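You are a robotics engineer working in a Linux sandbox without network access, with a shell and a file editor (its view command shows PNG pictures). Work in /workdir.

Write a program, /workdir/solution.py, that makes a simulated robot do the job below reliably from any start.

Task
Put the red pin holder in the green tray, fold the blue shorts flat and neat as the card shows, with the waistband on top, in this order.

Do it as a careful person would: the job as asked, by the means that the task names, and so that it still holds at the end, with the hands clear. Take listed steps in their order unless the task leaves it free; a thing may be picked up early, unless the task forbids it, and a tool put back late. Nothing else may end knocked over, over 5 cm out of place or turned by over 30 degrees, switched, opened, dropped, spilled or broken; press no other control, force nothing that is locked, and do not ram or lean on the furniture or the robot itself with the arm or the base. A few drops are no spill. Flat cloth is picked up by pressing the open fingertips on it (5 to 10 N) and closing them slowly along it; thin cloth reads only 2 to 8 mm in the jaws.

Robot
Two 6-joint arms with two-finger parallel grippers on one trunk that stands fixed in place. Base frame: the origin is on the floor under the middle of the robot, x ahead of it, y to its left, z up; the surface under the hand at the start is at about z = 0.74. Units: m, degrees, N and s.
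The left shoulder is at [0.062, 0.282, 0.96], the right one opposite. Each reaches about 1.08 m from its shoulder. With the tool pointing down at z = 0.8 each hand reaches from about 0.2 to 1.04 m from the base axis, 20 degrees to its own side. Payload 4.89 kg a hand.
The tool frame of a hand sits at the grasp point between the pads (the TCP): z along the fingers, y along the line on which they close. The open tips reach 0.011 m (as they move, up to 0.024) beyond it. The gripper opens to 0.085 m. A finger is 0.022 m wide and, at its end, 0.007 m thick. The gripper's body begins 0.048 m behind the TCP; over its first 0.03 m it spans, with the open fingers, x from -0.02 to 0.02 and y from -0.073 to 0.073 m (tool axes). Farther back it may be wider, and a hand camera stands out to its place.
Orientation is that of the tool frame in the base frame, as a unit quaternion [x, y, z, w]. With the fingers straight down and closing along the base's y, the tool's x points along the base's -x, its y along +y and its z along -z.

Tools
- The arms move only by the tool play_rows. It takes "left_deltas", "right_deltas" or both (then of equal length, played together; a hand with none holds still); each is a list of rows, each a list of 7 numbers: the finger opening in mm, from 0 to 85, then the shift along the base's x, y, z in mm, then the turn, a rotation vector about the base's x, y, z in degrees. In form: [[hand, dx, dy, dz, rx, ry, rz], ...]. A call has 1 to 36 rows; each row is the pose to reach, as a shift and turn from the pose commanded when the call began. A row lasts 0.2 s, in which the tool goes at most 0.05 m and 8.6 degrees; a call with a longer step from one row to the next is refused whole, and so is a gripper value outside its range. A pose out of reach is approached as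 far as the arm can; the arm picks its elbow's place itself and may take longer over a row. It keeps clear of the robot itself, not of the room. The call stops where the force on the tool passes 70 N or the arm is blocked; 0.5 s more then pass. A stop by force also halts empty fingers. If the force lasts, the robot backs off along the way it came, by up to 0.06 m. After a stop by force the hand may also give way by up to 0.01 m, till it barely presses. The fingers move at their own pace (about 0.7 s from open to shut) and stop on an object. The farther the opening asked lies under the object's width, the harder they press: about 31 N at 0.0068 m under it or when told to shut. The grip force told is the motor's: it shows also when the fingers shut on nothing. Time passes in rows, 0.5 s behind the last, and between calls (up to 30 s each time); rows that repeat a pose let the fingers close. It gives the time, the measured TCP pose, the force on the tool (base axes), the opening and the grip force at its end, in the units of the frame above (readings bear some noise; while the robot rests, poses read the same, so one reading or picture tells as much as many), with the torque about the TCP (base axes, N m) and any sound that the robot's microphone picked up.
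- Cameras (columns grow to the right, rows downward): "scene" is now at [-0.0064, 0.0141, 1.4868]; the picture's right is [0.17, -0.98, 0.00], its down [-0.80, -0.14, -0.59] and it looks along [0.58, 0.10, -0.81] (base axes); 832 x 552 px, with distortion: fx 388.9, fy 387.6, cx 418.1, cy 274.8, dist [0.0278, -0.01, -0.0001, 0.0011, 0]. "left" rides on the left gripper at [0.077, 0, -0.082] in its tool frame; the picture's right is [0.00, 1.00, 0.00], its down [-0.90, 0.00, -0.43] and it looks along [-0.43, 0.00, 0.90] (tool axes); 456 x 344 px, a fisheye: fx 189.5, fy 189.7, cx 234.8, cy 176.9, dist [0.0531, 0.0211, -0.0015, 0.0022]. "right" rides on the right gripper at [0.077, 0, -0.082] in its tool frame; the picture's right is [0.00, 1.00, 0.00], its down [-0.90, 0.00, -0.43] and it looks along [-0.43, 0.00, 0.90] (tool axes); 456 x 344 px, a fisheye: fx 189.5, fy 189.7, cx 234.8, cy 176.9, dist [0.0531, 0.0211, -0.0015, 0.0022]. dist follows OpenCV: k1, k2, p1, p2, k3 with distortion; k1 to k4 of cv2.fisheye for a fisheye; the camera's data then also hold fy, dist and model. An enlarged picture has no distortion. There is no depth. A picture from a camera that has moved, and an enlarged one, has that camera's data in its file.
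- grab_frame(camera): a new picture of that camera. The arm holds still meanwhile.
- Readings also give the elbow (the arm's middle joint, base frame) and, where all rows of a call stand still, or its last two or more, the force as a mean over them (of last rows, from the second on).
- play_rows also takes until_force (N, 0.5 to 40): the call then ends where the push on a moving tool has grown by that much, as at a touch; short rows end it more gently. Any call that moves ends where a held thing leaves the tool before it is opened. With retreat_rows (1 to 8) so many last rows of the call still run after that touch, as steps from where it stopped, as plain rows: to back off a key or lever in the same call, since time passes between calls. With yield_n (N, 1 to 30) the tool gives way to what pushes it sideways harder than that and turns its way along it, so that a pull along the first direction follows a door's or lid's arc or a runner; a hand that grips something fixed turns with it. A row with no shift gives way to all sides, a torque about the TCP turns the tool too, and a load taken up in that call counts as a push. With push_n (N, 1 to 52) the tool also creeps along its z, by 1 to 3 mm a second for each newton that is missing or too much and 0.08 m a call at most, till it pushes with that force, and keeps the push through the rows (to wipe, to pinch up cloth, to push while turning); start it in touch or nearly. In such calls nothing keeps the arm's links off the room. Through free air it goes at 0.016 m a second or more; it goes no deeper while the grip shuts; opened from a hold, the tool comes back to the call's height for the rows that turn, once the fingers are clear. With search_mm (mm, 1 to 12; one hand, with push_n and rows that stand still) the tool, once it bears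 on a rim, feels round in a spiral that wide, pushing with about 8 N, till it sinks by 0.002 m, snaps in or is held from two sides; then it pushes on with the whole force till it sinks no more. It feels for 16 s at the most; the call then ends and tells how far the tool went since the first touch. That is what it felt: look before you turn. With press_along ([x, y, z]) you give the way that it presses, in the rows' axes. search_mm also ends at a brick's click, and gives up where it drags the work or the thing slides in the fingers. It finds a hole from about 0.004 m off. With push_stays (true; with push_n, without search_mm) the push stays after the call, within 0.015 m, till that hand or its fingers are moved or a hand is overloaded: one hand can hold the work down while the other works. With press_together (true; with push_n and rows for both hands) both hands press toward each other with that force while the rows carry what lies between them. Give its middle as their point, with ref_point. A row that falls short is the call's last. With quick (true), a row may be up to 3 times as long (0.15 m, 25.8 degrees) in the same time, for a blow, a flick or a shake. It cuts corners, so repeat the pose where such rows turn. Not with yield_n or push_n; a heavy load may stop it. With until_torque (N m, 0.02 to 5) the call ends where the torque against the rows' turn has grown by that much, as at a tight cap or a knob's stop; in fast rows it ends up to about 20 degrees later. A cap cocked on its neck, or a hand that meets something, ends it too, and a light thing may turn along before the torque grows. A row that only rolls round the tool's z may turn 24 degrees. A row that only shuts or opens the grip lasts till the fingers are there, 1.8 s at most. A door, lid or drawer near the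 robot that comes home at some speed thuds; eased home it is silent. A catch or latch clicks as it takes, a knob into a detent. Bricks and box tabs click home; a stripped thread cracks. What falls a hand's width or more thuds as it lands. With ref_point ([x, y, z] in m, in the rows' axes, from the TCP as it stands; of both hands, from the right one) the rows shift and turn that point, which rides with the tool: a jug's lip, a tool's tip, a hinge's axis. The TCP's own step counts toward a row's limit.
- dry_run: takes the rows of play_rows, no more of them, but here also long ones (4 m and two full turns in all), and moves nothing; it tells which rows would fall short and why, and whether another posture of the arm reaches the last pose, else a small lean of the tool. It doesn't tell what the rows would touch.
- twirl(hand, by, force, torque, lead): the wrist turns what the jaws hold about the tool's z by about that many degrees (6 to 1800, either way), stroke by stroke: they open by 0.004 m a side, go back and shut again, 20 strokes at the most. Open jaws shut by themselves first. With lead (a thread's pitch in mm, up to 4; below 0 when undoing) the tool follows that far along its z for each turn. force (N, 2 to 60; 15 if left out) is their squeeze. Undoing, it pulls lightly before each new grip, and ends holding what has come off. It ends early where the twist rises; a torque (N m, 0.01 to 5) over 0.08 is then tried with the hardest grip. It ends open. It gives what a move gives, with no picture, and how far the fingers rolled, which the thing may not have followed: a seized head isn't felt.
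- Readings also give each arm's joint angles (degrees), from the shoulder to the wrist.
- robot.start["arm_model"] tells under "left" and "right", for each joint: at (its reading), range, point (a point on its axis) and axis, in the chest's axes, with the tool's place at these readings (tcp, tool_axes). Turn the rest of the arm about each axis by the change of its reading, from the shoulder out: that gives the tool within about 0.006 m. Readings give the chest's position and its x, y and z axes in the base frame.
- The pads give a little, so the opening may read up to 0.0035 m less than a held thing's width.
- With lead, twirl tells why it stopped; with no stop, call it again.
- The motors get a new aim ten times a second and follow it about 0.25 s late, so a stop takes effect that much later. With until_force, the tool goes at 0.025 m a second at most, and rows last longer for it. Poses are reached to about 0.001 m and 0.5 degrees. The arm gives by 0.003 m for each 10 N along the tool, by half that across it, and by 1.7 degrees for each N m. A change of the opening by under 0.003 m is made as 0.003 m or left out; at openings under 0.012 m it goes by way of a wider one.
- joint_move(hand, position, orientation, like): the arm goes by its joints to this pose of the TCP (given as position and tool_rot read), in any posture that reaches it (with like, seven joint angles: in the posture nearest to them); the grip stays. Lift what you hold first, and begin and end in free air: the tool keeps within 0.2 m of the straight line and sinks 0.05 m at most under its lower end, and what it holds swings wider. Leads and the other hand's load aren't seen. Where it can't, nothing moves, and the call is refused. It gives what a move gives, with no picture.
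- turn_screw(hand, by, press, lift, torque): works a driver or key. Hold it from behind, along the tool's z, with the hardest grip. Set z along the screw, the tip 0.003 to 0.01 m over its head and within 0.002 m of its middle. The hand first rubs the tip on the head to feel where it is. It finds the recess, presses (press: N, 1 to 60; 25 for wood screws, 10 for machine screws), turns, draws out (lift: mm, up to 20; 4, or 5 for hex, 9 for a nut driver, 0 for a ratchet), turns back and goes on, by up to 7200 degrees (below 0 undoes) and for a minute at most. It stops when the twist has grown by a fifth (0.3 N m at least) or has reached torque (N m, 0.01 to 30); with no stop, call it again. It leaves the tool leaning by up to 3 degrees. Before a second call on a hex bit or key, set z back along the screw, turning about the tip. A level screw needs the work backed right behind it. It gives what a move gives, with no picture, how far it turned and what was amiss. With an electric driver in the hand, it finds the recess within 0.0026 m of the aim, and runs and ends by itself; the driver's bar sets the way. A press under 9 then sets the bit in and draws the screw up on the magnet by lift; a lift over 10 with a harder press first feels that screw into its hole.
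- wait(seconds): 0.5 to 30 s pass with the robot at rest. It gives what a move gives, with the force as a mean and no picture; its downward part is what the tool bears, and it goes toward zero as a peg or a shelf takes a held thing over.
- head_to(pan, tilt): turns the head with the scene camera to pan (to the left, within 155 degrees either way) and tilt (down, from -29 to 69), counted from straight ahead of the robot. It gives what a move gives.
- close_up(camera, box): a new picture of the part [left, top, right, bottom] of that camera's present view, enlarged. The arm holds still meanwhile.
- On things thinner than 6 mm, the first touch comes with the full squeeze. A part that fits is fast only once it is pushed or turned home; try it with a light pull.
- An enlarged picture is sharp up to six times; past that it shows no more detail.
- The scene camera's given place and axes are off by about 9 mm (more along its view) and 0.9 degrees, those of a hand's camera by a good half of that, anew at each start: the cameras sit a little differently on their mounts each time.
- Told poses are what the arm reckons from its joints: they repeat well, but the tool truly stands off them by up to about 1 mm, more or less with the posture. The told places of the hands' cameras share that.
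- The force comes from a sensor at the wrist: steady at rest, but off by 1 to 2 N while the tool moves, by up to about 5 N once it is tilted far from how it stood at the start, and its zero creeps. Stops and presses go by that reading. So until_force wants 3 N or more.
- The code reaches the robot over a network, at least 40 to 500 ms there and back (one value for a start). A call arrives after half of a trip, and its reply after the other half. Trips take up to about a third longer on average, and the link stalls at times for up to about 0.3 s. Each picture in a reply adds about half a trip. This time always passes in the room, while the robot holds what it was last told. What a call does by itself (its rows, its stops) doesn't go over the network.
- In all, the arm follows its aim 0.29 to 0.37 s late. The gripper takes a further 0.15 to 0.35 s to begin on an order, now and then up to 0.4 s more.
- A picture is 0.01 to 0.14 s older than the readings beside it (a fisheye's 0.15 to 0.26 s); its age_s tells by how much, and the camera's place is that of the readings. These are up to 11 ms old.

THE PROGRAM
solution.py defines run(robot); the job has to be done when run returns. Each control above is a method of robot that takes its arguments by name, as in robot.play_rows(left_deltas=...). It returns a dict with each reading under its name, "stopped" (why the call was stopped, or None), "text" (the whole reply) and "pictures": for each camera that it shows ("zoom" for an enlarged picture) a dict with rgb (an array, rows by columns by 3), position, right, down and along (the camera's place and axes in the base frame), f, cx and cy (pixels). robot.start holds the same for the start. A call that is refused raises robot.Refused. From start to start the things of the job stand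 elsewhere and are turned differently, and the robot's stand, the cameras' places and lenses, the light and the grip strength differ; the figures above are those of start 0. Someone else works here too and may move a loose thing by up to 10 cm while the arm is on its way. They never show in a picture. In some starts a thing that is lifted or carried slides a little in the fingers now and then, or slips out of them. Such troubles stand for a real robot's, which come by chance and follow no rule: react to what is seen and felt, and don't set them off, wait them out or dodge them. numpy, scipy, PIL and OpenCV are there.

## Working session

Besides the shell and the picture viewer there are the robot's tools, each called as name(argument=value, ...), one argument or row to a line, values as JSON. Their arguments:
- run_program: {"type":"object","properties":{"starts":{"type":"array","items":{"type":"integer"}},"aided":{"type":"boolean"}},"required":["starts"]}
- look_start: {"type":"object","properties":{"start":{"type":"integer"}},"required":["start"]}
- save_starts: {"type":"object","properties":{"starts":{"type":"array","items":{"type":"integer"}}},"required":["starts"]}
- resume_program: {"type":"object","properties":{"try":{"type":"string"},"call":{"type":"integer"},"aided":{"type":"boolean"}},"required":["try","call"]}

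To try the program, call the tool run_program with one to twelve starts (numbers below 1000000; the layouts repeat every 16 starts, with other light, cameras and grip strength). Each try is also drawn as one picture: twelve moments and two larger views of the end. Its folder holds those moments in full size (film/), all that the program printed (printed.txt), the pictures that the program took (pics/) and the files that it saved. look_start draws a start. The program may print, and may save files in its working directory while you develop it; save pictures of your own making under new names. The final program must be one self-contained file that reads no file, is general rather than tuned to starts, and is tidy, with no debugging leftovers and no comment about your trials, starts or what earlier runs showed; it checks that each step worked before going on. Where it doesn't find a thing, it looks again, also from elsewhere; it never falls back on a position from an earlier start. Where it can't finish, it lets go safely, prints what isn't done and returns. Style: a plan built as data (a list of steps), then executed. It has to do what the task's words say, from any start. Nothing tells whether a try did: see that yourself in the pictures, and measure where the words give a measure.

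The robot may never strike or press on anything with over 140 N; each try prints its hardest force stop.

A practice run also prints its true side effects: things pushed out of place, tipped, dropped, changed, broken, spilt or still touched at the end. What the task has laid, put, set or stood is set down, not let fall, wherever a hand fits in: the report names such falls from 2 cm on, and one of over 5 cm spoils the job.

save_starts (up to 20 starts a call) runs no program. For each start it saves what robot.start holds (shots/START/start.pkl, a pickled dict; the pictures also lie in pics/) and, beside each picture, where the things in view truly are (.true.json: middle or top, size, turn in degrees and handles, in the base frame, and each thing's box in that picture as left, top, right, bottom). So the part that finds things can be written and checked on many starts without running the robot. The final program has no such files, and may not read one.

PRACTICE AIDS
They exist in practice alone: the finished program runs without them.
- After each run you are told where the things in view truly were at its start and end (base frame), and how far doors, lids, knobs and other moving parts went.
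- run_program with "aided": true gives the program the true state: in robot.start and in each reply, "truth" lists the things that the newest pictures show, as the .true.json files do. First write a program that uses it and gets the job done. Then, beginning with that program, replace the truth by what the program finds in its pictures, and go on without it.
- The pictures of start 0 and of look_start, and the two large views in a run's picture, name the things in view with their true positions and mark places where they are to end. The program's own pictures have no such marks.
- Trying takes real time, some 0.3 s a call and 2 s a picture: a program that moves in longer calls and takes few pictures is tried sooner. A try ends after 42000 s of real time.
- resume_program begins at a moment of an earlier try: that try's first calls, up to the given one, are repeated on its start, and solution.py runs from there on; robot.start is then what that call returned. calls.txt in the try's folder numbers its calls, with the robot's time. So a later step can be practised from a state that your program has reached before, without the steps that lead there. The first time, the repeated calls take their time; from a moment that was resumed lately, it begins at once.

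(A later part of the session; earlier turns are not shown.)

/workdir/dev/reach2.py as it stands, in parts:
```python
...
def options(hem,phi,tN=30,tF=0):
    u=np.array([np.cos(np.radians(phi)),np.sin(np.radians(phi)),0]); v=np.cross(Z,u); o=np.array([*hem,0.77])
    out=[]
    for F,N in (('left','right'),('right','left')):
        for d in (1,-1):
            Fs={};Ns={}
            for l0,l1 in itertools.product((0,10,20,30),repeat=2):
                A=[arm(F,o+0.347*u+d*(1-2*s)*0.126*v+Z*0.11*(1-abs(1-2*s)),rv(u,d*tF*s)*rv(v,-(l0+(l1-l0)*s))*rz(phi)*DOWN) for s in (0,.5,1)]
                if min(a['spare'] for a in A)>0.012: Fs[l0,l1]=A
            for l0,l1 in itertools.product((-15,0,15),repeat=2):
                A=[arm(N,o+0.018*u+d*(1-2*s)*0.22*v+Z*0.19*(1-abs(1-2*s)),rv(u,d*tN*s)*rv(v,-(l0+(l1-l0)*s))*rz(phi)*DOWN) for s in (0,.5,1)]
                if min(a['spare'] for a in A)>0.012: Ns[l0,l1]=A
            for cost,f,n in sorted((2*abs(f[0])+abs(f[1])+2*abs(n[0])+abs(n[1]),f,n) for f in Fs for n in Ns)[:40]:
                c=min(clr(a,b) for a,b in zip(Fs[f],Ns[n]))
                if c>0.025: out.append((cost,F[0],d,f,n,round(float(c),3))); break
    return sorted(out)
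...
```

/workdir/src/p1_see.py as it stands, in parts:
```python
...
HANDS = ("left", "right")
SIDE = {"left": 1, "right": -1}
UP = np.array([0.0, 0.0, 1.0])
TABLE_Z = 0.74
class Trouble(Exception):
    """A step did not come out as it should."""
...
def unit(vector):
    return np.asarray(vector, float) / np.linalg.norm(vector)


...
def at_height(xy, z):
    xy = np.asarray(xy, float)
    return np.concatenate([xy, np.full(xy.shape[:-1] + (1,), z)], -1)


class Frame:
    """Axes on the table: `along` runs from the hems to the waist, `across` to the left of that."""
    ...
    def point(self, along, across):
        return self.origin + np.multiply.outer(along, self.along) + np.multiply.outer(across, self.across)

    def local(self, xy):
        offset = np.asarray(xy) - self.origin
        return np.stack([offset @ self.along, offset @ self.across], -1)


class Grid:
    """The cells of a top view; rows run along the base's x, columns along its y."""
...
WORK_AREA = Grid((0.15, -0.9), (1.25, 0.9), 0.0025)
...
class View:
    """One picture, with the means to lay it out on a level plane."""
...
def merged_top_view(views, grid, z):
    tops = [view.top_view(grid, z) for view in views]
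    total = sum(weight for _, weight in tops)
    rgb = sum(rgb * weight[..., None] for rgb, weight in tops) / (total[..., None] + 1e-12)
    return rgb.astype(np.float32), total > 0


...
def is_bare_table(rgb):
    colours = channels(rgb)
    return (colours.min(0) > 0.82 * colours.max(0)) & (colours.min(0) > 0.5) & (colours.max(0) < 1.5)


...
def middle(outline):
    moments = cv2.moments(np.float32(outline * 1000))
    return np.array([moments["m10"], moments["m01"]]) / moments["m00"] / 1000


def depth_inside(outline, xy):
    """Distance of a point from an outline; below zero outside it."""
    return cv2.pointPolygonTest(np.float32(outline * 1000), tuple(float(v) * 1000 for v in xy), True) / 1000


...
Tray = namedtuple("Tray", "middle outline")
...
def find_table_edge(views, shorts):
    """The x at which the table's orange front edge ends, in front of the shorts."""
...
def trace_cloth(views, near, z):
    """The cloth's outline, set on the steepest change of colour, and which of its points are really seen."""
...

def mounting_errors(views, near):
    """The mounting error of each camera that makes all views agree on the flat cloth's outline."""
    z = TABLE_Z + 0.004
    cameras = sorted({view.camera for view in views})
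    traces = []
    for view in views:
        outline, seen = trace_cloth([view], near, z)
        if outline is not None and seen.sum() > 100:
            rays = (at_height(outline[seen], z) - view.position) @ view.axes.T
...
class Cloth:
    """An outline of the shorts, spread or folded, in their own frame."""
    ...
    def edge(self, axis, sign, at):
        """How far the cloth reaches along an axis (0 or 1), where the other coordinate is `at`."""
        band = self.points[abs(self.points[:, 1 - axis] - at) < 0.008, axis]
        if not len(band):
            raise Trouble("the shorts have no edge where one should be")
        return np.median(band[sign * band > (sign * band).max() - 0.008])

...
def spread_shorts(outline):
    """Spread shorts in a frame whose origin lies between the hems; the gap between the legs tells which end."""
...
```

```bash
cd /workdir; head -3 runs/008_start5/printed.txt | cut -c1-300; cd dev; sed -i 's/c>0.025/c>0.012/; s/>0.012: Fs/>0.008: Fs/; s/>0.012: Ns/>0.008: Ns/; s/product((-15,0,15)/product((-15,0,10,20,30)/; s/\[:40\]/[:150]/' reach2.py; python3 reach2.py
```

```text
/workdir/runs/008_start5 ['.link', 'solution.py', 'printed.txt', 'pics']
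0 0.5 10 15 minclear -0.005 every row is in reach
1 0.0 0 15 row 28 spare 0.019 clear -0.018 2 5 right hand would fall short: row 30, 31 (row 30: the arm would meet the other arm; short by 0.005 m and 0.0 degrees; no clear posture reaches the last pose from here; it does with the tool turned by [10.0, -11.0, 3.0] degrees abou
0 [0.37 0.08] 0 now [(0, 'l', -1, (0, 0), (0, 0), 0.016), (0, 'l', 1, (0, 0), (0, 0), 0.058)]
     straight slide [(0, 'l', -1, (0, 0), (0, 0), 0.016), (0, 'l', 1, (0, 0), (0, 0), 0.058)]
1 [ 0.4  -0.06] -3 now [(0, 'r', -1, (0, 0), (0, 0), 0.061), (0, 'r', 1, (0, 0), (0, 0), 0.024)]
     straight slide [(0, 'r', -1, (0, 0), (0, 0), 0.053), (0, 'r', 1, (0, 0), (0, 0), 0.02)]
2 [0.5  0.05] 1 now [(10, 'l', 1, (0, 10), (0, 0), 0.022), (30, 'l', -1, (10, 0), (0, 10), 0.025)]
     straight slide [(0, 'l', -1, (0, 0), (0, 0), 0.02), (0, 'l', 1, (0, 0), (0, 0), 0.059)]
3 [ 0.56 -0.08] -3 now [(40, 'r', -1, (0, 20), (10, 0), 0.018), (80, 'r', 1, (20, 10), (0, 30), 0.018)]
     straight slide [(30, 'r', -1, (0, 10), (10, 0), 0.02), (70, 'r', 1, (10, 20), (0, 30), 0.013)]
4 [0.52 0.04] -13 now [(30, 'r', -1, (0, 30), (0, 0), 0.066), (60, 'r', 1, (30, 0), (0, 0), 0.038)]
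     straight slide [(0, 'l', -1, (0, 0), (0, 0), 0.027), (0, 'l', 1, (0, 0), (0, 0), 0.043)]
5 [ 0.59 -0.17] 4 now []
     straight slide [(70, 'r', -1, (0, 10), (30, 0), 0.02)]
6 [ 0.37 -0.06] 6 now [(0, 'l', -1, (0, 0), (0, 0), 0.043), (0, 'l', 1, (0, 0), (0, 0), 0.089)]
     straight slide [(0, 'l', -1, (0, 0), (0, 0), 0.028), (0, 'l', 1, (0, 0), (0, 0), 0.088)]
7 [ 0.55 -0.02] -2 now [(30, 'r', -1, (0, 30), (0, 0), 0.015), (80, 'r', 1, (30, 10), (0, 10), 0.019)]
     straight slide [(70, 'r', -1, (10, 30), (10, 0), 0.018), (90, 'r', 1, (30, 10), (0, 20), 0.032)]
8 [ 0.41 -0.08] -4 now [(0, 'r', -1, (0, 0), (0, 0), 0.06), (10, 'l', 1, (0, 10), (0, 0), 0.063)]
     straight slide [(0, 'l', -1, (0, 0), (0, 0), 0.03), (0, 'l', 1, (0, 0), (0, 0), 0.089)]
9 [ 0.53 -0.05] -3 now [(20, 'r', -1, (0, 20), (0, 0), 0.021), (50, 'r', 1, (20, 0), (0, 10), 0.027)]
     straight slide [(0, 'r', -1, (0, 0), (0, 0), 0.034), (10, 'r', 1, (0, 0), (0, 10), 0.015)]
10 [ 0.64 -0.01] 0 now []
     straight slide [(70, 'r', -1, (10, 30), (10, 0), 0.024), (80, 'r', 1, (30, 10), (0, 10), 0.016)]
11 [0.46 0.01] 6 now [(0, 'l', -1, (0, 0), (0, 0), 0.043), (0, 'l', 1, (0, 0), (0, 0), 0.069)]
     straight slide [(0, 'l', -1, (0, 0), (0, 0), 0.025), (0, 'l', 1, (0, 0), (0, 0), 0.063)]
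12 [ 0.52 -0.03] -8 now [(10, 'r', -1, (0, 10), (0, 0), 0.053), (20, 'r', 1, (10, 0), (0, 0), 0.039)]
     straight slide [(0, 'r', -1, (0, 0), (0, 0), 0.039), (0, 'r', 1, (0, 0), (0, 0), 0.03)]
13 [0.52 0.02] 4 now [(20, 'l', 1, (0, 20), (0, 0), 0.035), (40, 'l', -1, (20, 0), (0, 0), 0.025)]
     straight slide [(10, 'l', 1, (0, 10), (0, 0), 0.036), (10, 'r', -1, (0, 10), (0, 0), 0.044)]
14 [0.57 0.07] 1 now [(70, 'l', -1, (20, 0), (0, 30), 0.017), (80, 'l', 1, (10, 20), (20, 0), 0.026)]
     straight slide [(30, 'l', 1, (0, 10), (10, 0), 0.024), (50, 'l', -1, (10, 10), (0, 20), 0.017)]
15 [0.53 0.13] 2 now [(20, 'l', 1, (0, 0), (10, 0), 0.019)]
     straight slide [(40, 'l', 1, (0, 0), (20, 0), 0.037)]
0.36 0 [(0, 'l', -1, (0, 0), (0, 0), 0.019), (0, 'l', 1, (0, 0), (0, 0), 0.081)] | tF20 [(0, 'l', -1, (0, 0), (0, 0), 0.027)]
0.36 0.05 [(0, 'l', -1, (0, 0), (0, 0), 0.016), (0, 'l', 1, (0, 0), (0, 0), 0.066)] | tF20 [(0, 'l', -1, (0, 0), (0, 0), 0.016)]
0.36 0.1 [(0, 'l', 1, (0, 0), (0, 0), 0.052), (0, 'r', -1, (0, 0), (0, 0), 0.089)] | tF20 [(0, 'l', 1, (0, 0), (0, 0), 0.052)]
0.36 0.15 [(0, 'l', 1, (0, 0), (0, 0), 0.039), (20, 'r', -1, (0, 20), (0, 0), 0.083)] | tF20 [(0, 'l', 1, (0, 0), (0, 0), 0.039)]
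0.36 0.2 [(0, 'l', 1, (0, 0), (0, 0), 0.028)] | tF20 [(0, 'l', 1, (0, 0), (0, 0), 0.028)]
0.45 0 [(10, 'l', 1, (0, 10), (0, 0), 0.048), (10, 'r', -1, (0, 10), (0, 0), 0.048)] | tF20 [(20, 'l', -1, (10, 0), (0, 0), 0.035)]
0.45 0.05 [(0, 'l', 1, (0, 0), (0, 0), 0.037), (10, 'r', -1, (0, 10), (0, 0), 0.059)] | tF20 [(10, 'l', -1, (0, 0), (0, 10), 0.019)]
0.45 0.1 [(0, 'l', 1, (0, 0), (0, 0), 0.028), (30, 'r', -1, (0, 30), (0, 0), 0.057)] | tF20 [(0, 'l', 1, (0, 0), (0, 0), 0.028)]
0.45 0.15 [(0, 'l', 1, (0, 0), (0, 0), 0.02)] | tF20 [(0, 'l', 1, (0, 0), (0, 0), 0.02)]
0.45 0.2 [(20, 'l', 1, (0, 0), (10, 0), 0.045)] | tF20 [(20, 'l', 1, (0, 0), (10, 0), 0.036)]
0.5 0 [(20, 'l', 1, (0, 20), (0, 0), 0.029), (20, 'r', -1, (0, 20), (0, 0), 0.029)] | tF20 [(30, 'l', 1, (0, 30), (0, 0), 0.029)]
0.5 0.05 [(10, 'l', 1, (0, 10), (0, 0), 0.017), (30, 'l', -1, (10, 0), (0, 10), 0.026)] | tF20 [(20, 'l', 1, (0, 20), (0, 0), 0.017)]
0.5 0.1 [(20, 'l', 1, (0, 0), (10, 0), 0.031), (80, 'l', -1, (0, 20), (-15, 30), 0.014)] | tF20 [(30, 'l', 1, (0, 10), (10, 0), 0.031)]
0.5 0.15 [(20, 'l', 1, (0, 0), (10, 0), 0.025)] | tF20 [(30, 'l', 1, (0, 10), (10, 0), 0.025)]
0.5 0.2 [(60, 'l', 1, (0, 0), (30, 0), 0.018)] | tF20 [(70, 'l', 1, (0, 10), (30, 0), 0.015)]
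0.53 0 [(30, 'l', 1, (0, 30), (0, 0), 0.018), (30, 'r', -1, (0, 30), (0, 0), 0.018)] | tF20 [(70, 'l', -1, (30, 0), (0, 10), 0.017)]
0.53 0.05 [(40, 'l', 1, (0, 20), (10, 0), 0.022), (60, 'l', -1, (20, 0), (0, 20), 0.025)] | tF20 [(50, 'l', 1, (0, 30), (10, 0), 0.022)]
0.53 0.1 [(30, 'l', 1, (0, 10), (10, 0), 0.013)] | tF20 [(40, 'l', 1, (0, 20), (10, 0), 0.013)]
0.53 0.15 [(40, 'l', 1, (0, 0), (20, 0), 0.036)] | tF20 [(50, 'l', 1, (0, 10), (20, 0), 0.036)]
0.53 0.2 [] | tF20 []
0.565 0 [] | tF20 []
0.565 0.05 [(90, 'l', -1, (30, 0), (0, 30), 0.015), (90, 'l', 1, (10, 30), (20, 0), 0.023)] | tF20 [(90, 'l', -1, (30, 0), (0, 30), 0.023)]
0.565 0.1 [(80, 'l', 1, (10, 20), (20, 0), 0.02)] | tF20 [(90, 'l', 1, (10, 30), (20, 0), 0.02)]
0.565 0.15 [(70, 'l', 1, (0, 10), (30, 0), 0.017)] | tF20 [(80, 'l', 1, (0, 20), (30, 0), 0.017)]
0.565 0.2 [] | tF20 []
```

```bash
cd /workdir
cat > src/p2_move.py <<'E'


# ---------------------------------------------------------------- poses

Pose = namedtuple("Pose", "position turn gap")
OPEN, SHUT = 85, 0


def other(hand):
    return HANDS[hand == "left"]


def tips_at(xy, height, yaw, gap, lean=(0, 0)):
    """Fingertips over xy, their lowest edge `height` above the table, swung by `lean` (degrees toward x and y)."""
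    turn = (Rotation.from_rotvec([lean[1], -lean[0], 0], degrees=True)
            * Rotation.from_euler("yz", [180, yaw], degrees=True))
    x, y, z = turn.as_matrix().T
    tips_beyond_tcp = (np.sqrt(57.2 ** 2 - (gap / 2 - 5.3) ** 2) - 32.6) / 1000
    dip = 0.011 * abs(x[2]) + (gap / 2000 + 0.007) * abs(y[2])
    return Pose(at_height(xy, TABLE_Z + height + dip) - tips_beyond_tcp * z, turn, gap)


def shifted(pose, xy=(0, 0), up=0.0, gap=None):
    return Pose(pose.position + at_height(xy, up), pose.turn, pose.gap if gap is None else gap)


def between(a, b, share):
    swing = Rotation.from_rotvec(share * (b.turn * a.turn.inv()).as_rotvec())
    return Pose(a.position + share * (b.position - a.position), swing * a.turn, b.gap)


def arch(a, b, rise, count):
    """Poses on an arch from a to b, halfway between a gable and a half ellipse, slower at both ends."""
    poses = []
    for time in np.linspace(0, 1, count + 1)[1:]:
        share = time / 2 + (1 - np.cos(np.pi * time)) / 4
        off_centre = min(abs(2 * share - 1), 1)
        poses.append(shifted(between(a, b, share), up=rise * (1 - off_centre + np.sqrt(1 - off_centre ** 2)) / 2))
    return poses


PARKED = {hand: tips_at((0.42, 0.64 * SIDE[hand]), 0.3, 0, OPEN) for hand in HANDS}


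# ---------------------------------------------------------------- what the arms can reach

def arm_shape(hand, pose):
    """The reach that an arm has to spare at a pose, and balls (middles, radii) that fill its links."""
    side, (x, y, z) = SIDE[hand], pose.turn.as_matrix().T
    shoulder = np.array([0.06, 0.42 * side, 0.96])
    wrist = pose.position - 0.242 * z
    span = (wrist - shoulder)[:2]
    pan = np.arctan2(span[1], span[0]) + side * np.arcsin(min(1, 0.127 / np.linalg.norm(span)))
    ahead = np.array([np.cos(pan), np.sin(pan), 0])
    inward = side * np.cross(ahead, UP)
    last_link = side * unit(np.cross(inward, z))
    knuckle = wrist - 0.1 * last_link
    forearm_end = knuckle - 0.127 * inward
    out, high = (forearm_end - shoulder) @ ahead, forearm_end[2] - shoulder[2]
    stretch = np.hypot(out, high)
    raised = np.arctan2(high, out) + np.arccos(min(1, (0.425 ** 2 + stretch ** 2 - 0.392 ** 2) / (0.85 * stretch)))
    elbow = shoulder + 0.425 * (np.cos(raised) * ahead + np.sin(raised) * UP)
    links = [(shoulder + 0.138 * inward, elbow + 0.138 * inward, 0.06),
             (elbow - 0.03 * inward, elbow + 0.15 * inward, 0.065),
             (elbow, forearm_end, 0.045),
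             (forearm_end - 0.03 * inward, knuckle, 0.045),
             (knuckle - 0.04 * last_link, wrist, 0.045),
             (wrist - 0.04 * z, wrist + 0.15 * z, 0.045),
             (wrist + 0.16 * z, wrist + 0.16 * z + 0.08 * x, 0.028),
             (wrist + 0.19 * z - 0.03 * y, wrist + 0.19 * z + 0.03 * y, 0.025)]
    shares = np.linspace(0, 1, 12)[:, None]
    return (0.817 - stretch, np.concatenate([a + shares * (b - a) for a, b, _ in links]),
            np.repeat([radius for _, _, radius in links], len(shares)))


def margin(poses):
    """The least of both arms' spare reach and of the room between them."""
    (spare_a, balls_a, radii_a), (spare_b, balls_b, radii_b) = (arm_shape(hand, poses[hand]) for hand in HANDS)
    return min(spare_a, spare_b, (cdist(balls_a, balls_b) - radii_a[:, None] - radii_b).min())


def feasible(paths):
    """Whether the hands can follow these paths together; one without a path stays parked."""
    return all(margin({**PARKED, **dict(zip(paths, poses))}) > 0.009 for poses in zip(*paths.values()))


# ---------------------------------------------------------------- moving

class Arms:
    """Both arms, moved through lists of poses."""

    def __init__(self, robot):
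        self.robot, self.reading = robot, robot.start
        self.asked_gap = {hand: min(OPEN, self.gap(hand)) for hand in HANDS}

    def pose(self, hand):
        return Pose(np.array(self.reading[hand + "_position"]),
                    Rotation.from_quat(self.reading[hand + "_tool_rot"]), self.asked_gap[hand])

    def gap(self, hand):
        return 1000 * self.reading[hand + "_finger_gap"]

    def holds(self, hand):
        return self.gap(hand) > self.asked_gap[hand] + 2 and self.reading[hand + "_grip_force"] > 5

    def play(self, rows, **options):
        """Play one pose a row, in as many calls as that takes; tell why it stopped, if it did."""
        count = len(next(iter(rows.values())))
        for part in np.array_split(np.arange(count), -(-count // 36)):
            deltas = {}
            for hand, poses in rows.items():
                now = self.pose(hand)
                deltas[hand + "_deltas"] = [
                    [float(pose.gap), *(1000 * (pose.position - now.position)).tolist(),
                     *(pose.turn * now.turn.inv()).as_rotvec(degrees=True).tolist()]
                    for pose in (poses[i] for i in part)]
            self.reading = self.robot.play_rows(**deltas, **options)
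            self.asked_gap.update({hand: poses[part[-1]].gap for hand, poses in rows.items()})
            if self.reading["stopped"]:
                return self.reading["stopped"]
        return None

    def rows_through(self, paths, speed):
        """Cut paths of equally many poses into rows that the hands play in step."""
        rows, last = {hand: [] for hand in paths}, {hand: self.pose(hand) for hand in paths}
        for poses in zip(*paths.values()):
            goal = dict(zip(paths, poses))
            count = max(max(np.linalg.norm(goal[hand].position - last[hand].position) / (0.2 * speed),
                            np.degrees((goal[hand].turn * last[hand].turn.inv()).magnitude()) / 7.8) for hand in paths)
            count = max(1, int(np.ceil(count)))
            for hand in paths:
                rows[hand] += [between(last[hand], goal[hand], (i + 1) / count) for i in range(count)]
            last = goal
        return rows

    def move(self, paths, speed=0.22, **options):
        """Follow the paths to their ends, or raise Trouble."""
        stopped = self.play(self.rows_through(paths, speed), **options)
        if stopped:
            raise Trouble(f"a move was stopped ({stopped})")
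        for hand, poses in paths.items():
            if np.linalg.norm((self.pose(hand).position - poses[-1].position)[:2]) > 0.012:
                raise Trouble(f"the {hand} hand fell short of its goal")

    def feel_down(self, paths):
        """Go slowly along the paths till something is touched; tell whether it was."""
        return bool(self.play(self.rows_through(paths, 0.025), until_force=4))

    def travel(self, goals):
        """Go through free air, together or one hand after the other, whichever keeps the arms apart."""
        start = {hand: self.pose(hand) for hand in HANDS}
        end = {**start, **goals}
        routes = [[start, end]] + [[start, {**start, hand: end[hand]}, end] for hand in HANDS]

        def room(route):
            return min(0.02, *(margin({hand: between(a[hand], b[hand], share) for hand in HANDS})
                               for a, b in zip(route, route[1:]) for share in np.linspace(0.1, 0.9, 9)))

        route = max(routes, key=room)
        self.move({hand: [stage[hand] for stage in route[1:]] for hand in goals})

    def let_go(self):
        """Set down whatever is held, open the fingers and lift them clear of the table."""
        holding = [hand for hand in HANDS if self.holds(hand)]
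        if holding:
            self.feel_down({hand: [shifted(self.pose(hand), up=TABLE_Z + 0.024 - self.pose(hand).position[2])]
                            for hand in holding})
        paths = {}
        for hand in HANDS:
            opened = shifted(self.pose(hand), gap=min(OPEN, self.gap(hand) + 20))
            paths[hand] = [opened, shifted(opened, up=max(0, TABLE_Z + 0.09 - opened.position[2]))]
        self.play(self.rows_through(paths, 0.1))
E
python3 - <<'E'
import re
s=open('/workdir/src/p1_see.py').read()
s=s.replace('''def mounting_errors(views, near):''','''def drift(outline, colour, views, z):
    """How far a thing of known outline now lies from there, judged by the part of it that is in view."""
    grid = Grid(outline.min(0) - 0.12, outline.max(0) + 0.12, 0.004)
    rgb, seen = merged_top_view(views, grid, z)
    evidence = np.float32(seen * (1.0 * colour(rgb) - is_bare_table(rgb)))
    corners = np.int32(np.round((outline - grid.low) / grid.cell)[:, ::-1])
    shape = cv2.fillPoly(np.zeros_like(evidence), [corners], 1.0)[30:-30, 30:-30]
    fit = cv2.matchTemplate(evidence, shape, cv2.TM_CCORR)
    shifts = (np.moveaxis(np.indices(fit.shape), 0, -1) - 30).reshape(-1, 2)
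    return grid.cell * shifts[np.argmax(fit.ravel() - 3 * np.linalg.norm(shifts, axis=1))]


def mounting_errors(views, near):''')
open('/workdir/src/p1_see.py','w').write(s)
E
cat > src/p3_job.py <<'E'


# ---------------------------------------------------------------- what is known of the table

LOOKOUTS = [(0.60, 0.30, 0), (0.75, 0.45, -25), (0.50, 0.55, 25)]      # x and y of the hands, pan of the head


class Job:
    """The robot, and what it has seen and done so far."""

    def __init__(self, robot):
        self.robot, self.arms = robot, Arms(robot)
        self.errors = {camera: np.zeros(6) for camera in ("scene", *HANDS)}
        self.pin_holder = self.tray = self.table_edge = self.bare_table = None
        self.spread = self.shorts = self.open_side = None
        self.slid = self.turned = self.pressed = False

    def look(self, *cameras):
        return [View(camera, self.robot.grab_frame(camera=camera)["pictures"][camera], self.errors[camera],
                     camera in HANDS and self.arms.gap(camera) > 75) for camera in cameras]

    def look_wide(self, xy, spacing):
        """Look from high up, with the hands on either side of a place."""
        self.arms.move({hand: [shifted(self.arms.pose(hand), up=TABLE_Z + 0.32 - self.arms.pose(hand).position[2])]
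                        for hand in HANDS})
        self.arms.travel({hand: tips_at(np.add(xy, (0, SIDE[hand] * spacing)), 0.31, 0, OPEN) for hand in HANDS})
        return self.look("scene", *HANDS)

    def look_down_on(self, xy, angle):
        """Look straight down on a place with both hands, their cameras outward."""
        frame = Frame(xy, angle)
        self.arms.travel({hand: tips_at(frame.point(0, 0.08 * SIDE[hand]), 0.18, angle - 90 * SIDE[hand], OPEN)
                          for hand in HANDS})
        return self.look(*HANDS)

    def search(self, name, finder, views):
        """Find a thing in the given views or, failing that, from other places."""
        found = finder(views)
        for x, spacing, pan in LOOKOUTS:
            if found is None:
                self.robot.head_to(pan=pan, tilt=50)
                found = finder(self.look_wide((x, 0), spacing))
        if found is None:
            raise Trouble(f"the {name} is not to be seen")
        return found

    def measure_shorts(self, near, angle, thickness):
        """Take the outline of the shorts afresh; look a second time if they lie elsewhere than thought."""
        for _ in range(2):
            views = self.look_down_on(near, angle)
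            outline, _ = trace_cloth(views, near, TABLE_Z + thickness)
            expected, near = near, self.search("shorts", locate_cloth, views) if outline is None else middle(outline)
            if outline is not None and np.linalg.norm(near - expected) < 0.05:
                break
        if outline is None:
            raise Trouble("the shorts are not to be seen")
        self.shorts = Cloth(outline, Frame(near, angle))
        return self.shorts

    def measure_spread(self, near, angle):
        self.spread = self.shorts = spread_shorts(self.measure_shorts(near, angle, 0.004).outline)


def survey(job):
    """Find everything, and work out from the flat shorts how the cameras sit on their mounts."""
    first = [View(camera, picture, job.errors[camera]) for camera, picture in job.robot.start["pictures"].items()]
    near = job.search("shorts", locate_cloth, first)
    views = job.look_wide(near + (0.02, 0), 0.24)
    near = job.search("shorts", locate_cloth, views)
    views += job.look_down_on(near, 0)
    job.errors = {**job.errors, **mounting_errors(views, near)}
    views = [View(view.camera, view.picture, job.errors[view.camera]) for view in views]
    job.spread = job.shorts = spread_shorts(trace_cloth(views, near, TABLE_Z + 0.004)[0])
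    job.table_edge = find_table_edge(views[:3], job.shorts.outline)
    rgb, seen = merged_top_view(views, WORK_AREA, TABLE_Z)
    job.bare_table = WORK_AREA.cell * ndimage.distance_transform_edt(
        ndimage.binary_closing(is_bare_table(rgb) & seen, iterations=2))
    job.tray = job.search("tray", find_tray, views)
    job.pin_holder = job.search("pin holder", find_pin_holder, views)


def surveyed(job):
    return job.pin_holder is not None


# ---------------------------------------------------------------- the pin holder

PIN_HOLDER_WIDTH = 50


class Carry(namedtuple("Carry", "hand yaw lean")):
    """A way to hold the pin holder; the hand leans about the line on which it closes."""

    def at(self, xy, height, gap):
        lean = self.lean * Frame((0, 0), self.yaw).along
        return tips_at(xy, height + 0.003, self.yaw, PIN_HOLDER_WIDTH, lean)._replace(gap=gap)

    def reaches(self, xy):
        return feasible({self.hand: [self.at(xy, height, OPEN) for height in (0, 0.09)]})


def relay_spot(job, carry):
    """A bare place from which the other hand can take the pin holder on to the tray."""
    taker = Carry(other(carry.hand), 0, 0)
    spots = WORK_AREA.xy[::4, ::4][job.bare_table[::4, ::4] > 0.04]
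    spots = spots[(spots[:, 0] > job.table_edge + 0.05) & (spots[:, 0] < job.shorts.middle[0] + 0.05)]
    detour = cdist(spots, [job.pin_holder, job.tray.middle]).sum(1)
    for spot in spots[np.argsort(detour)]:
        if (depth_inside(job.shorts.outline, spot) < -0.06 and depth_inside(job.tray.outline, spot) < -0.1
                and carry.reaches(spot) and taker.reaches(spot + 0.01 * unit(spot))):
            return spot
    raise Trouble("there is no bare place on which to pass the pin holder to the other hand")


def plan_carry(job):
    """The most upright hold that keeps the fingers off the shorts, and whether it reaches the tray too."""
    choices = []
    for carry in itertools.starmap(Carry, itertools.product(HANDS, (0, -30, 30, -60, 60), (0, 12, 24))):
        if carry.reaches(job.pin_holder):
            direct = carry.reaches(job.tray.middle)
            fingers = Frame(job.pin_holder, carry.yaw).point(0, np.array([-0.046, 0.046]))
            on_cloth = max(0, *(0.02 + depth_inside(job.shorts.outline, finger) for finger in fingers))
            tray_hand = SIDE[carry.hand] * job.tray.middle[1] > 0
            cost = carry.lean + 0.05 * abs(carry.yaw) + 500 * on_cloth + (0 if direct else 100 if tray_hand else 16)
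            choices.append((cost, carry, direct))
    if not choices:
        raise Trouble("the pin holder is out of reach")
    return min(choices)[1:]


def pick_pin_holder(job):
    """Take hold of the pin holder where a last look from just above it shows it."""
    arms = job.arms
    for _ in range(4):
        carry, direct = plan_carry(job)
        hand, expected = carry.hand, job.pin_holder
        arms.travel({**PARKED, hand: carry.at(expected, 0.09, OPEN)})
        job.pin_holder = job.search("pin holder", find_pin_holder, job.look(hand, "scene"))
        if np.linalg.norm(job.pin_holder - expected) < 0.02 and arms.pose(hand).position[2] < TABLE_Z + 0.15:
            break
    else:
        raise Trouble("the pin holder does not stay in one place")
    goal = None if direct else relay_spot(job, carry)
    arms.move({hand: [carry.at(job.pin_holder, 0.04, OPEN)]}, speed=0.12)
    if arms.feel_down({hand: [carry.at(job.pin_holder, 0, OPEN)]}):
        if arms.pose(hand).position[2] > carry.at(job.pin_holder, 0.008, OPEN).position[2]:
            raise Trouble("the fingers met something on the way down to the pin holder")
    arms.move({hand: [shifted(arms.pose(hand), gap=PIN_HOLDER_WIDTH - 12)]})
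    if not arms.holds(hand):
        raise Trouble("the fingers missed the pin holder")
    return carry, goal


def bring_over_tray(job, carry):
    """Carry the pin holder low to the tray, and over its rim to where the tray is seen to be."""
    arms, hand, gap = job.arms, carry.hand, job.arms.asked_gap[carry.hand]
    way = job.tray.middle - job.pin_holder
    lift_at = job.pin_holder + max(0, np.linalg.norm(way) - 0.2) * unit(way)
    arms.move({hand: [carry.at(job.pin_holder, 0.018, gap), carry.at(lift_at, 0.018, gap),
                      carry.at(lift_at, 0.036, gap), carry.at(job.tray.middle, 0.036, gap)]}, speed=0.16)
    for _ in range(3):
        shift = drift(job.tray.outline, is_green, job.look(hand, "scene"), TABLE_Z + 0.015)
        if np.linalg.norm(shift) < 0.015:
            break
        job.tray = Tray(job.tray.middle + shift, job.tray.outline + shift)
        arms.move({hand: [carry.at(job.tray.middle, 0.036, gap)]}, speed=0.1)
    return job.tray.middle


def move_pin_holder(job):
    """Set the pin holder in the tray or, where one hand cannot do that, within the other hand's reach."""
    arms = job.arms
    carry, goal = pick_pin_holder(job)
    hand, gap = carry.hand, arms.asked_gap[carry.hand]
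    if goal is None:
        goal = bring_over_tray(job, carry)
    else:
        arms.move({hand: [carry.at(job.pin_holder, 0.018, gap), carry.at(goal, 0.018, gap)]}, speed=0.16)
    if not arms.holds(hand):
        raise Trouble("the pin holder slipped out of the fingers")
    arms.feel_down({hand: [carry.at(goal, -0.003, gap)]})
    arms.move({hand: [shifted(arms.pose(hand), gap=72), carry.at(goal, 0.05, 72), carry.at(goal, 0.09, OPEN)]}, 0.12)
    job.pin_holder = job.search("pin holder", find_pin_holder, job.look(hand, "scene"))


def find_pin_holder_again(job):
    views = job.look_wide((job.shorts.middle[0], job.shorts.middle[1]), 0.3)
    job.tray = job.search("tray", find_tray, views)
    job.pin_holder = job.search("pin holder", find_pin_holder, views)


def pin_holder_in_tray(job):
    return depth_inside(job.tray.outline, job.pin_holder) > 0.03


# ---------------------------------------------------------------- handling cloth

# How an edge is pinched: the opening, how far the outer finger stands on the cloth, and how much of
# the closing that finger does alone, so that the inner one does not drag the cloth.
Bite = namedtuple("Bite", "opening overlap one_sided")
SEAM_BITE = Bite(30, 0.003, 1.0)
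HEM_BITE = Bite(30, 0.006, 1.0)
FOLD_BITE = Bite(44, -0.005, 0.5)
PINCH_FORCE = 7
WIPE_OPENING = 22
WIPE_LENGTH = 0.05


class Grip(namedtuple("Grip", "edge inward yaw bite lean")):
    """A hand's hold on an edge of the cloth, at the point `edge`."""

    @property
    def slide(self):
        return self.inward * self.bite.one_sided * (self.bite.opening - 4) / 2000

    @property
    def depth(self):
        """How far from the edge the cloth leaves the shut fingers."""
        return self.bite.overlap + self.bite.opening / 1000

    def ready(self, height):
        centre = self.edge + self.inward * (self.bite.overlap + self.bite.opening / 2000)
        return tips_at(centre, height, self.yaw, self.bite.opening, self.lean)

    def shut(self):
        return shifted(self.ready(0.003), self.slide, gap=SHUT)


def confirm_shorts(job):
    """With the hands already close, make sure that the shorts still lie where they were measured."""
    if np.linalg.norm(drift(job.shorts.outline, is_blue, job.look(*HANDS), TABLE_Z + 0.008)) > 0.01:
        raise Trouble("the shorts have been moved")


def pinch(job, grips, thickness, least_gap):
    """Press the open fingertips on the cloth and close them along it."""
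    arms = job.arms
    arms.travel({hand: grip.ready(thickness + 0.035) for hand, grip in grips.items()})
    confirm_shorts(job)
    arms.move({hand: [grip.ready(thickness)] for hand, grip in grips.items()}, speed=0.08)
    rows = {}
    for hand, grip in grips.items():
        pose = arms.pose(hand)
        rows[hand] = [pose] * 6 + [shifted(pose, grip.slide * min(1, i / 6) + grip.inward * 0.0002 * i,
                                           gap=grip.bite.opening * max(0, 1 - i / 6)) for i in range(1, 9)]
    stopped = arms.play(rows, push_n=PINCH_FORCE, press_along=[0, 0, -1])
    if stopped or min(arms.gap(hand) for hand in grips) < least_gap:
        raise Trouble("the fingers did not catch the cloth")


def carry_cloth(arms, paths, speed):
    arms.move(paths, speed)
    if not all(arms.holds(hand) for hand in paths):
        raise Trouble("the cloth slipped out of the fingers")


def wipe_off(landing, outward):
    """From where an edge is laid: open, stroke the pinched strip flat, and lift off."""
    opened = shifted(landing, gap=WIPE_OPENING)
    return [opened, shifted(opened, WIPE_LENGTH * outward), shifted(opened, (WIPE_LENGTH + 0.005) * outward, 0.045)]


# ---------------------------------------------------------------- step 1 of the card: leg on leg

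LegFold = namedtuple("LegFold", "side grips paths wipes")
LEG_LANDING = {"waist": 0.012, "hem": 0.010}
LEG_SHORT = {"waist": 0.003, "hem": 0.003}


def leg_fold(shorts, side, far_lean, far_end_lean, near_lean, steps):
    """The hand on that side takes the waist's corner, the other one the hem's; both go over to the other leg."""
    frame, far = shorts.frame, HANDS[side < 0]
    grips, paths, wipes = {}, {}, {}
    for hand, corner, along, lean, end_lean in (
            (far, "waist", shorts.end(1, 0.12 * side) - 0.021, far_lean, far_end_lean),
            (other(far), "hem", shorts.end(-1, 0.21 * side) + 0.017, near_lean, 0)):
        start, end = shorts.side(side, along), shorts.side(-side, along)
        grip = Grip(frame.point(along, start), -side * frame.across, frame.angle, SEAM_BITE, lean * frame.along)
        across = end + side * (grip.depth - LEG_SHORT[corner])
        landing = tips_at(frame.point(along, across), LEG_LANDING[corner], frame.angle, SHUT, end_lean * frame.along)
        rise = 0.43 * np.linalg.norm(landing.position - grip.shut().position)
        grips[hand], paths[hand] = grip, arch(grip.shut(), landing, rise, steps)
        wipes[hand] = wipe_off(landing, grip.inward)
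    return LegFold(side, grips, paths, wipes)


def leg_fold_choices(shorts):
    """The ways to lay leg on leg, each with a cost that grows with the lean of the hands."""
    return [(2 * far + far_end + 2 * near + 5 * (side * shorts.middle[1] < 0), (side, far, far_end, near))
            for side, far, far_end, near in itertools.product((1, -1), (0, 10, 20), (0, 10, 20, 30), (0, 10, 20, 30))
            if far_end >= far]


def can_fold_leg(shorts, choice):
    fold = leg_fold(shorts, *choice, steps=7)
    return feasible({hand: [grip.ready(0.045), fold.wipes[hand][1]] + fold.paths[hand]
                     for hand, grip in fold.grips.items()})


def best_leg_fold(shorts):
    return next((choice for _, choice in sorted(leg_fold_choices(shorts)) if can_fold_leg(shorts, choice)), None)


def best_place(job):
    """Where on the table, near its front edge and clear of the tray, the shorts are easiest to fold."""
    shorts = job.spread
    x = min(max(job.table_edge + 0.003, 0.40), shorts.frame.origin[0])
    room = min(0.035, cdist(shorts.outline, job.tray.outline).min(), -depth_inside(shorts.outline, job.tray.middle))
    choices = []
    for shift in np.arange(-0.1, 0.11, 0.02):
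        frame = Frame((x, shorts.frame.origin[1] + shift), 0)
        placed = Cloth(frame.point(*shorts.points.T), frame)
        if abs(shift) < 0.005 or max(depth_inside(job.tray.outline, p) for p in placed.outline[::8]) < -room:
            choices += [(cost + 300 * abs(shift), choice, placed) for cost, choice in leg_fold_choices(placed)]
    for _, choice, placed in sorted(choices, key=lambda item: item[0]):
        if can_fold_leg(placed, choice):
            return placed.frame
    raise Trouble("there is no place where the hands can fold the shorts")


def slide_shorts(job):
    """Press a fingertip on each leg and draw the shorts, flat as they lie, to a better place."""
    arms, old, new = job.arms, job.spread.frame, best_place(job)
    if np.linalg.norm(new.origin - old.origin) > 0.015 or best_leg_fold(job.spread) is None:
        def on_legs(frame, height):
            return {hand: tips_at(frame.point(0.04, 0.17 * SIDE[hand]), height, frame.angle, 50) for hand in HANDS}

        arms.travel(on_legs(old, 0.06))
        confirm_shorts(job)
        arms.move({hand: [pose] for hand, pose in on_legs(old, 0.008).items()}, speed=0.1)
        rows = arms.rows_through({hand: [pose] for hand, pose in on_legs(new, 0.008).items()}, 0.06)
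        arms.play({hand: [arms.pose(hand)] * 5 + rows[hand] for hand in HANDS}, push_n=5)
        arms.move({hand: [shifted(arms.pose(hand), up=0.05)] for hand in HANDS})
        old = new
    job.measure_spread(old.point(*job.spread.centre), old.angle)
    job.slid = True


def within_reach(job):
    return job.slid and best_leg_fold(job.spread) is not None


def find_spread_again(job):
    job.measure_spread(job.spread.middle, job.spread.frame.angle)


def lay_leg_on_leg(job):
    shorts, choice = job.spread, best_leg_fold(job.spread)
    if choice is None:
        raise Trouble("the shorts are out of reach")
    fold = leg_fold(shorts, *choice, steps=24)
    pinch(job, fold.grips, 0.010, least_gap=2.5)
    carry_cloth(job.arms, fold.paths, 0.22)
    job.arms.move(fold.wipes, speed=0.07)
    job.open_side = -fold.side
    job.measure_shorts(shorts.frame.point(shorts.centre[0], 0.1 * job.open_side), shorts.frame.angle, 0.008)


def leg_on_leg(job):
    return (abs(job.shorts.width - job.spread.width / 2) < 0.03 and abs(job.shorts.length - job.spread.length) < 0.03
            and abs(job.shorts.area / job.spread.area - 0.5) < 0.08)


# ---------------------------------------------------------------- step 2: hems to the waist

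HEM_LANDING = {"spine": 0.016, "open": 0.009}
HEMS_BEYOND = 0.015


def near_end_grips(shorts, bite, inset):
    """Each hand at its own corner of the end that lies toward the robot."""
    frame, grips = shorts.frame, {}
    for hand, side in SIDE.items():
        across = shorts.side(side, shorts.low[0] + 0.025) - side * inset
        grips[hand] = Grip(frame.point(shorts.end(-1, across), across), frame.along, frame.angle - 90 * side,
                           bite, (0, 0))
    return grips


def fold_in_half(job):
    """Draw the shorts by their hems away from the card, then lay the hems on the waist."""
    shorts, along = job.shorts, job.shorts.frame.along
    grips = near_end_grips(shorts, HEM_BITE, 0.026)
    draw = min(0.14, min(grip.edge[0] for grip in grips.values()) - 0.26)
    waist = shorts.end(1, shorts.side(-job.open_side, shorts.high[0] - 0.03) + 0.07 * job.open_side) - draw
    paths, wipes = {}, {}
    for hand, grip in grips.items():
        drawn = shifted(grip.shut(), -draw * along, 0.022)
        across = shorts.frame.local(grip.edge)[1]
        height = HEM_LANDING["open" if SIDE[hand] == job.open_side else "spine"]
        landing = tips_at(shorts.frame.point(waist + HEMS_BEYOND - grip.depth, across), height, grip.yaw, SHUT)
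        paths[hand] = [shifted(grip.shut(), -0.02 * along, 0.022), drawn] + arch(drawn, landing, 0.125, 18)
        wipes[hand] = wipe_off(landing, along)
    pinch(job, grips, 0.012, least_gap=5.5)
    carry_cloth(job.arms, paths, 0.15)
    job.arms.move(wipes, speed=0.07)
    job.measure_shorts(shorts.frame.point(waist - 0.09, shorts.centre[1]), shorts.frame.angle, 0.012)


def folded_in_half(job):
    return job.shorts.length < 0.24 and job.shorts.width < 0.27


# ---------------------------------------------------------------- step 3: waistband on top

TURN_OVER = [(0.03, 0.10), (0.02, 0.20), (-0.09, 0.205), (-0.02, 0.155), (0.11, 0.05)]      # ahead and up
TURN_LANDING = 0.014


def turn_over(job):
    """Lift the folded shorts by their fold till they hang, and lay them down the other way."""
    shorts, along = job.shorts, job.shorts.frame.along
    grips = near_end_grips(shorts, FOLD_BITE, 0.022)
    paths = {hand: [shifted(grip.shut(), ahead * along, up) for ahead, up in TURN_OVER + [(0.16, TURN_LANDING)]]
             for hand, grip in grips.items()}
    pinch(job, grips, 0.014, least_gap=5)
    carry_cloth(job.arms, paths, 0.12)
    job.arms.move({hand: wipe_off(path[-1], along) for hand, path in paths.items()}, speed=0.07)
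    job.turned = True
    job.measure_shorts(shorts.middle - 0.01 * along, shorts.frame.angle, 0.012)


def turned_over(job):
    return job.turned and folded_in_half(job)


def press_flat(job):
    """Pat down the fold and the spine, where the cloth stands highest."""
    shorts, arms, spine_side = job.shorts, job.arms, -job.open_side
    frame = shorts.frame
    spine_hand = HANDS[spine_side < 0]
    fold_line = shorts.high[0] - 0.014
    first, last = (shorts.side(side, fold_line - 0.015) - 0.014 * side for side in (spine_side, -spine_side))
    spots = [(shorts.end(1, across) - 0.014, across) for across in np.linspace(last, first, 6)]
    spots += [(along, shorts.side(spine_side, along) - 0.014 * spine_side)
              for along in np.linspace(fold_line - 0.035, shorts.low[0] + 0.015, 5)]
    path = [tips_at(frame.point(*spot), height, frame.angle - 90 * spine_side, 4)
            for spot in spots for height in (0.04, 0.007, 0.007, 0.04)]
    arms.travel({**PARKED, spine_hand: shifted(path[0], up=0.02)})
    arms.move({spine_hand: path}, speed=0.1)
    job.pressed = True
    job.measure_shorts(shorts.middle, frame.angle, 0.010)


def flat_and_to_size(job):
    return job.pressed


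def find_folded_again(job):
    job.measure_shorts(job.shorts.middle, job.shorts.frame.angle, 0.010)


# ---------------------------------------------------------------- the plan

Step = namedtuple("Step", "name action worked look_again tries")
PLAN = [
    Step("look over the table", survey, surveyed, None, 2),
    Step("put the pin holder in the tray", move_pin_holder, pin_holder_in_tray, find_pin_holder_again, 7),
    Step("bring the shorts within reach", slide_shorts, within_reach, find_spread_again, 3),
    Step("lay one leg on the other", lay_leg_on_leg, leg_on_leg, find_spread_again, 3),
    Step("fold the hems to the waist", fold_in_half, folded_in_half, find_folded_again, 3),
    Step("turn the waistband to the top", turn_over, turned_over, find_folded_again, 3),
    Step("press the shorts flat", press_flat, flat_and_to_size, find_folded_again, 2),
]


def carry_out(step, job):
    """Try a step till it has worked; after trouble, let go and look again first."""
    for _ in range(step.tries):
        try:
            step.action(job)
        except (Trouble, job.robot.Refused) as trouble:
            print(f"{step.name}: {trouble}")
            job.arms.let_go()
            if step.look_again:
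                step.look_again(job)
        if step.worked(job):
            return
    raise Trouble("it did not come out as it should")


def run(robot):
    job, to_do = Job(robot), list(PLAN)
    try:
        while to_do:
            carry_out(to_do[0], job)
            to_do.pop(0)
        print(f"Done: the folded shorts are {job.shorts.width:.3f} m wide and {job.shorts.length:.3f} m long.")
    except (Trouble, robot.Refused) as trouble:
        print(f"Not done ({trouble}): {'; '.join(step.name for step in to_do)}")
    job.arms.let_go()
    job.arms.play(job.arms.rows_through({hand: [PARKED[hand]] for hand in HANDS}, 0.22))
E
cat > dev/build.sh <<'E'
#!/bin/bash
cd /workdir; cat src/p1_see.py src/p2_move.py src/p3_job.py "$@" > solution.py; python3 -c "import ast;ast.parse(open('solution.py').read())" && wc -l solution.py
E
chmod +x dev/build.sh
cat > dev/log.py <<'E'


# ======== dev logging
import os, re, sys, time as _time, json
_m = re.search(r'start(\d+)', os.getcwd()); START = int(_m.group(1)) if _m else 0
_T0 = _time.time()
def LOG(*a):
    with open('log.txt', 'a') as f: print(*a, file=f)
_JOB = []
_init = Job.__init__
def _init2(self, robot):
    _init(self, robot); _JOB.append(self)
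Job.__init__ = _init2
_TRUTH = {}
def _note(reply):
    for t in reply.get('truth', []):
        if t['name'] == 'blue shorts': _TRUTH['shorts'] = t
        elif 'centre' in t: _TRUTH[t['name']] = t
def _stack():
    f, names = sys._getframe(2), []
    while f:
        n = f.f_code.co_name
        if not n.startswith(('_', '<')) and n not in ('run', 'carry_out', 'main', 'play'): names.append(n)
        f = f.f_back
    return names[::-1]
def _zoom(job, c, half=0.17):
    pic = job.robot.start['pictures']['scene']
    pts = np.array([[c[0]+a*half, c[1]+b*half, z] for a in (-1, 1) for b in (-1, 1) for z in (0.74, 0.8)])
    d = pts-pic['position']; uv = np.stack([d@pic['right'], d@pic['down']], 1)/(d@pic['along'])[:, None]*pic['f']+[pic['cx'], pic['cy']]
    lo = np.maximum(uv.min(0), 0); hi = np.minimum(uv.max(0), [831, 551])
    _note(job.robot.close_up(camera='scene', box=[int(lo[0]), int(lo[1]), int(hi[0]), int(hi[1])]))
_play = Arms.play
ZOOM_AFTER = ()
def _play2(self, rows, **options):
    out = _play(self, rows, **options); r = self.reading; _note(r); names = _stack()
    extra = [l for l in r['text'].split('\n') if not l.startswith(('time_s', 'left_', 'right_', 'chest', 'head pan', 'left joints', 'right joints'))]
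    LOG('%s t=%.1f real %.0f' % ('>'.join(names), r['time_s'], _time.time()-_T0), *['| %s %s F%s g%.1f/%.0f' % (h[0], r[h+'_position'], r[h+'_ft_force'], r[h+'_finger_gap']*1000, r[h+'_grip_force']) for h in rows], extra or '')
    t = _TRUTH.get('shorts')
    if t and t != _TRUTH.get('last'):
        _TRUTH['last'] = t; LOG('    T', t['own_corners'], 'neck', t['neck'], 'top', t['top_z'])
    if any(n in names for n in ZOOM_AFTER) and _JOB[0].shorts is not None:
        _zoom(_JOB[0], np.mean([self.pose(h).position[:2] for h in HANDS], 0), 0.2)
    return out
Arms.play = _play2
_look = Job.look
def _look2(self, *cameras):
    views = []
    for camera in cameras:
        reply = self.robot.grab_frame(camera=camera); _note(reply)
        views.append(View(camera, reply['pictures'][camera], self.errors[camera], camera in HANDS and self.arms.gap(camera) > 75))
    return views
Job.look = _look2
_drift = drift
def drift(*a):
    s = _drift(*a); LOG('    drift', s.round(3)); return s
_best = best_leg_fold
def best_leg_fold(s):
    c = _best(s); LOG('    leg fold', c); return c
_measure = Job.measure_shorts
def _measure2(self, near, angle, thickness):
    s = _measure(self, near, angle, thickness)
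    LOG('    seen: middle', s.middle.round(3), 'angle %.1f width %.3f length %.3f area %.4f' % (s.frame.angle, s.width, s.length, s.area))
    return s
Job.measure_shorts = _measure2
_carry_out = carry_out
def carry_out(step, job):
    LOG('==', step.name)
    try: _carry_out(step, job)
    finally:
        t = _TRUTH.get('shorts')
        rec = dict(step=step.name, truth=t, time=job.arms.reading['time_s'], real=_time.time()-_T0)
        if job.shorts is not None:
            s = job.shorts
            rec.update(outline=s.outline.round(4).tolist(), origin=s.frame.origin.tolist(), angle=float(s.frame.angle), width=s.width, length=s.length, open_side=job.open_side, errors={k: v.tolist() for k, v in job.errors.items()})
            LOG('    state: hem', job.spread.frame.origin.round(3), '%.1f' % job.spread.frame.angle, 'edge', job.table_edge, 'pin', job.pin_holder, 'true', _TRUTH.get('red pin holder', {}).get('centre'), 'tray', job.tray and job.tray.middle, 'true', _TRUTH.get('green tray', {}).get('centre'))
        with open('steps.jsonl', 'a') as f: print(json.dumps(rec), file=f)
_run = run
def run(robot):
    _note(robot.start); _run(robot)
    if _JOB[0].shorts is not None: _zoom(_JOB[0], _JOB[0].shorts.middle, 0.14)
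    print('real %.0f s' % (_time.time()-_T0))
E
dev/build.sh dev/log.py
```

```text
1106 solution.py
```

```bash
cd /workdir; wc -l src/*.py dev/log.py solution.py; grep -c "^def drift" src/p1_see.py; grep -n "^def \|^class " src/p3_job.py | wc -l; tail -20 src/p3_job.py
```

```text
   361 src/p1_see.py
   172 src/p2_move.py
   492 src/p3_job.py
    81 dev/log.py
  1106 solution.py
  2212 total
1
36
            print(f"{step.name}: {trouble}")
            job.arms.let_go()
            if step.look_again:
                step.look_again(job)
        if step.worked(job):
            return
    raise Trouble("it did not come out as it should")


def run(robot):
    job, to_do = Job(robot), list(PLAN)
    try:
        while to_do:
            carry_out(to_do[0], job)
            to_do.pop(0)
        print(f"Done: the folded shorts are {job.shorts.width:.3f} m wide and {job.shorts.length:.3f} m long.")
    except (Trouble, robot.Refused) as trouble:
        print(f"Not done ({trouble}): {'; '.join(step.name for step in to_do)}")
    job.arms.let_go()
    job.arms.play(job.arms.rows_through({hand: [PARKED[hand]] for hand in HANDS}, 0.22))
```

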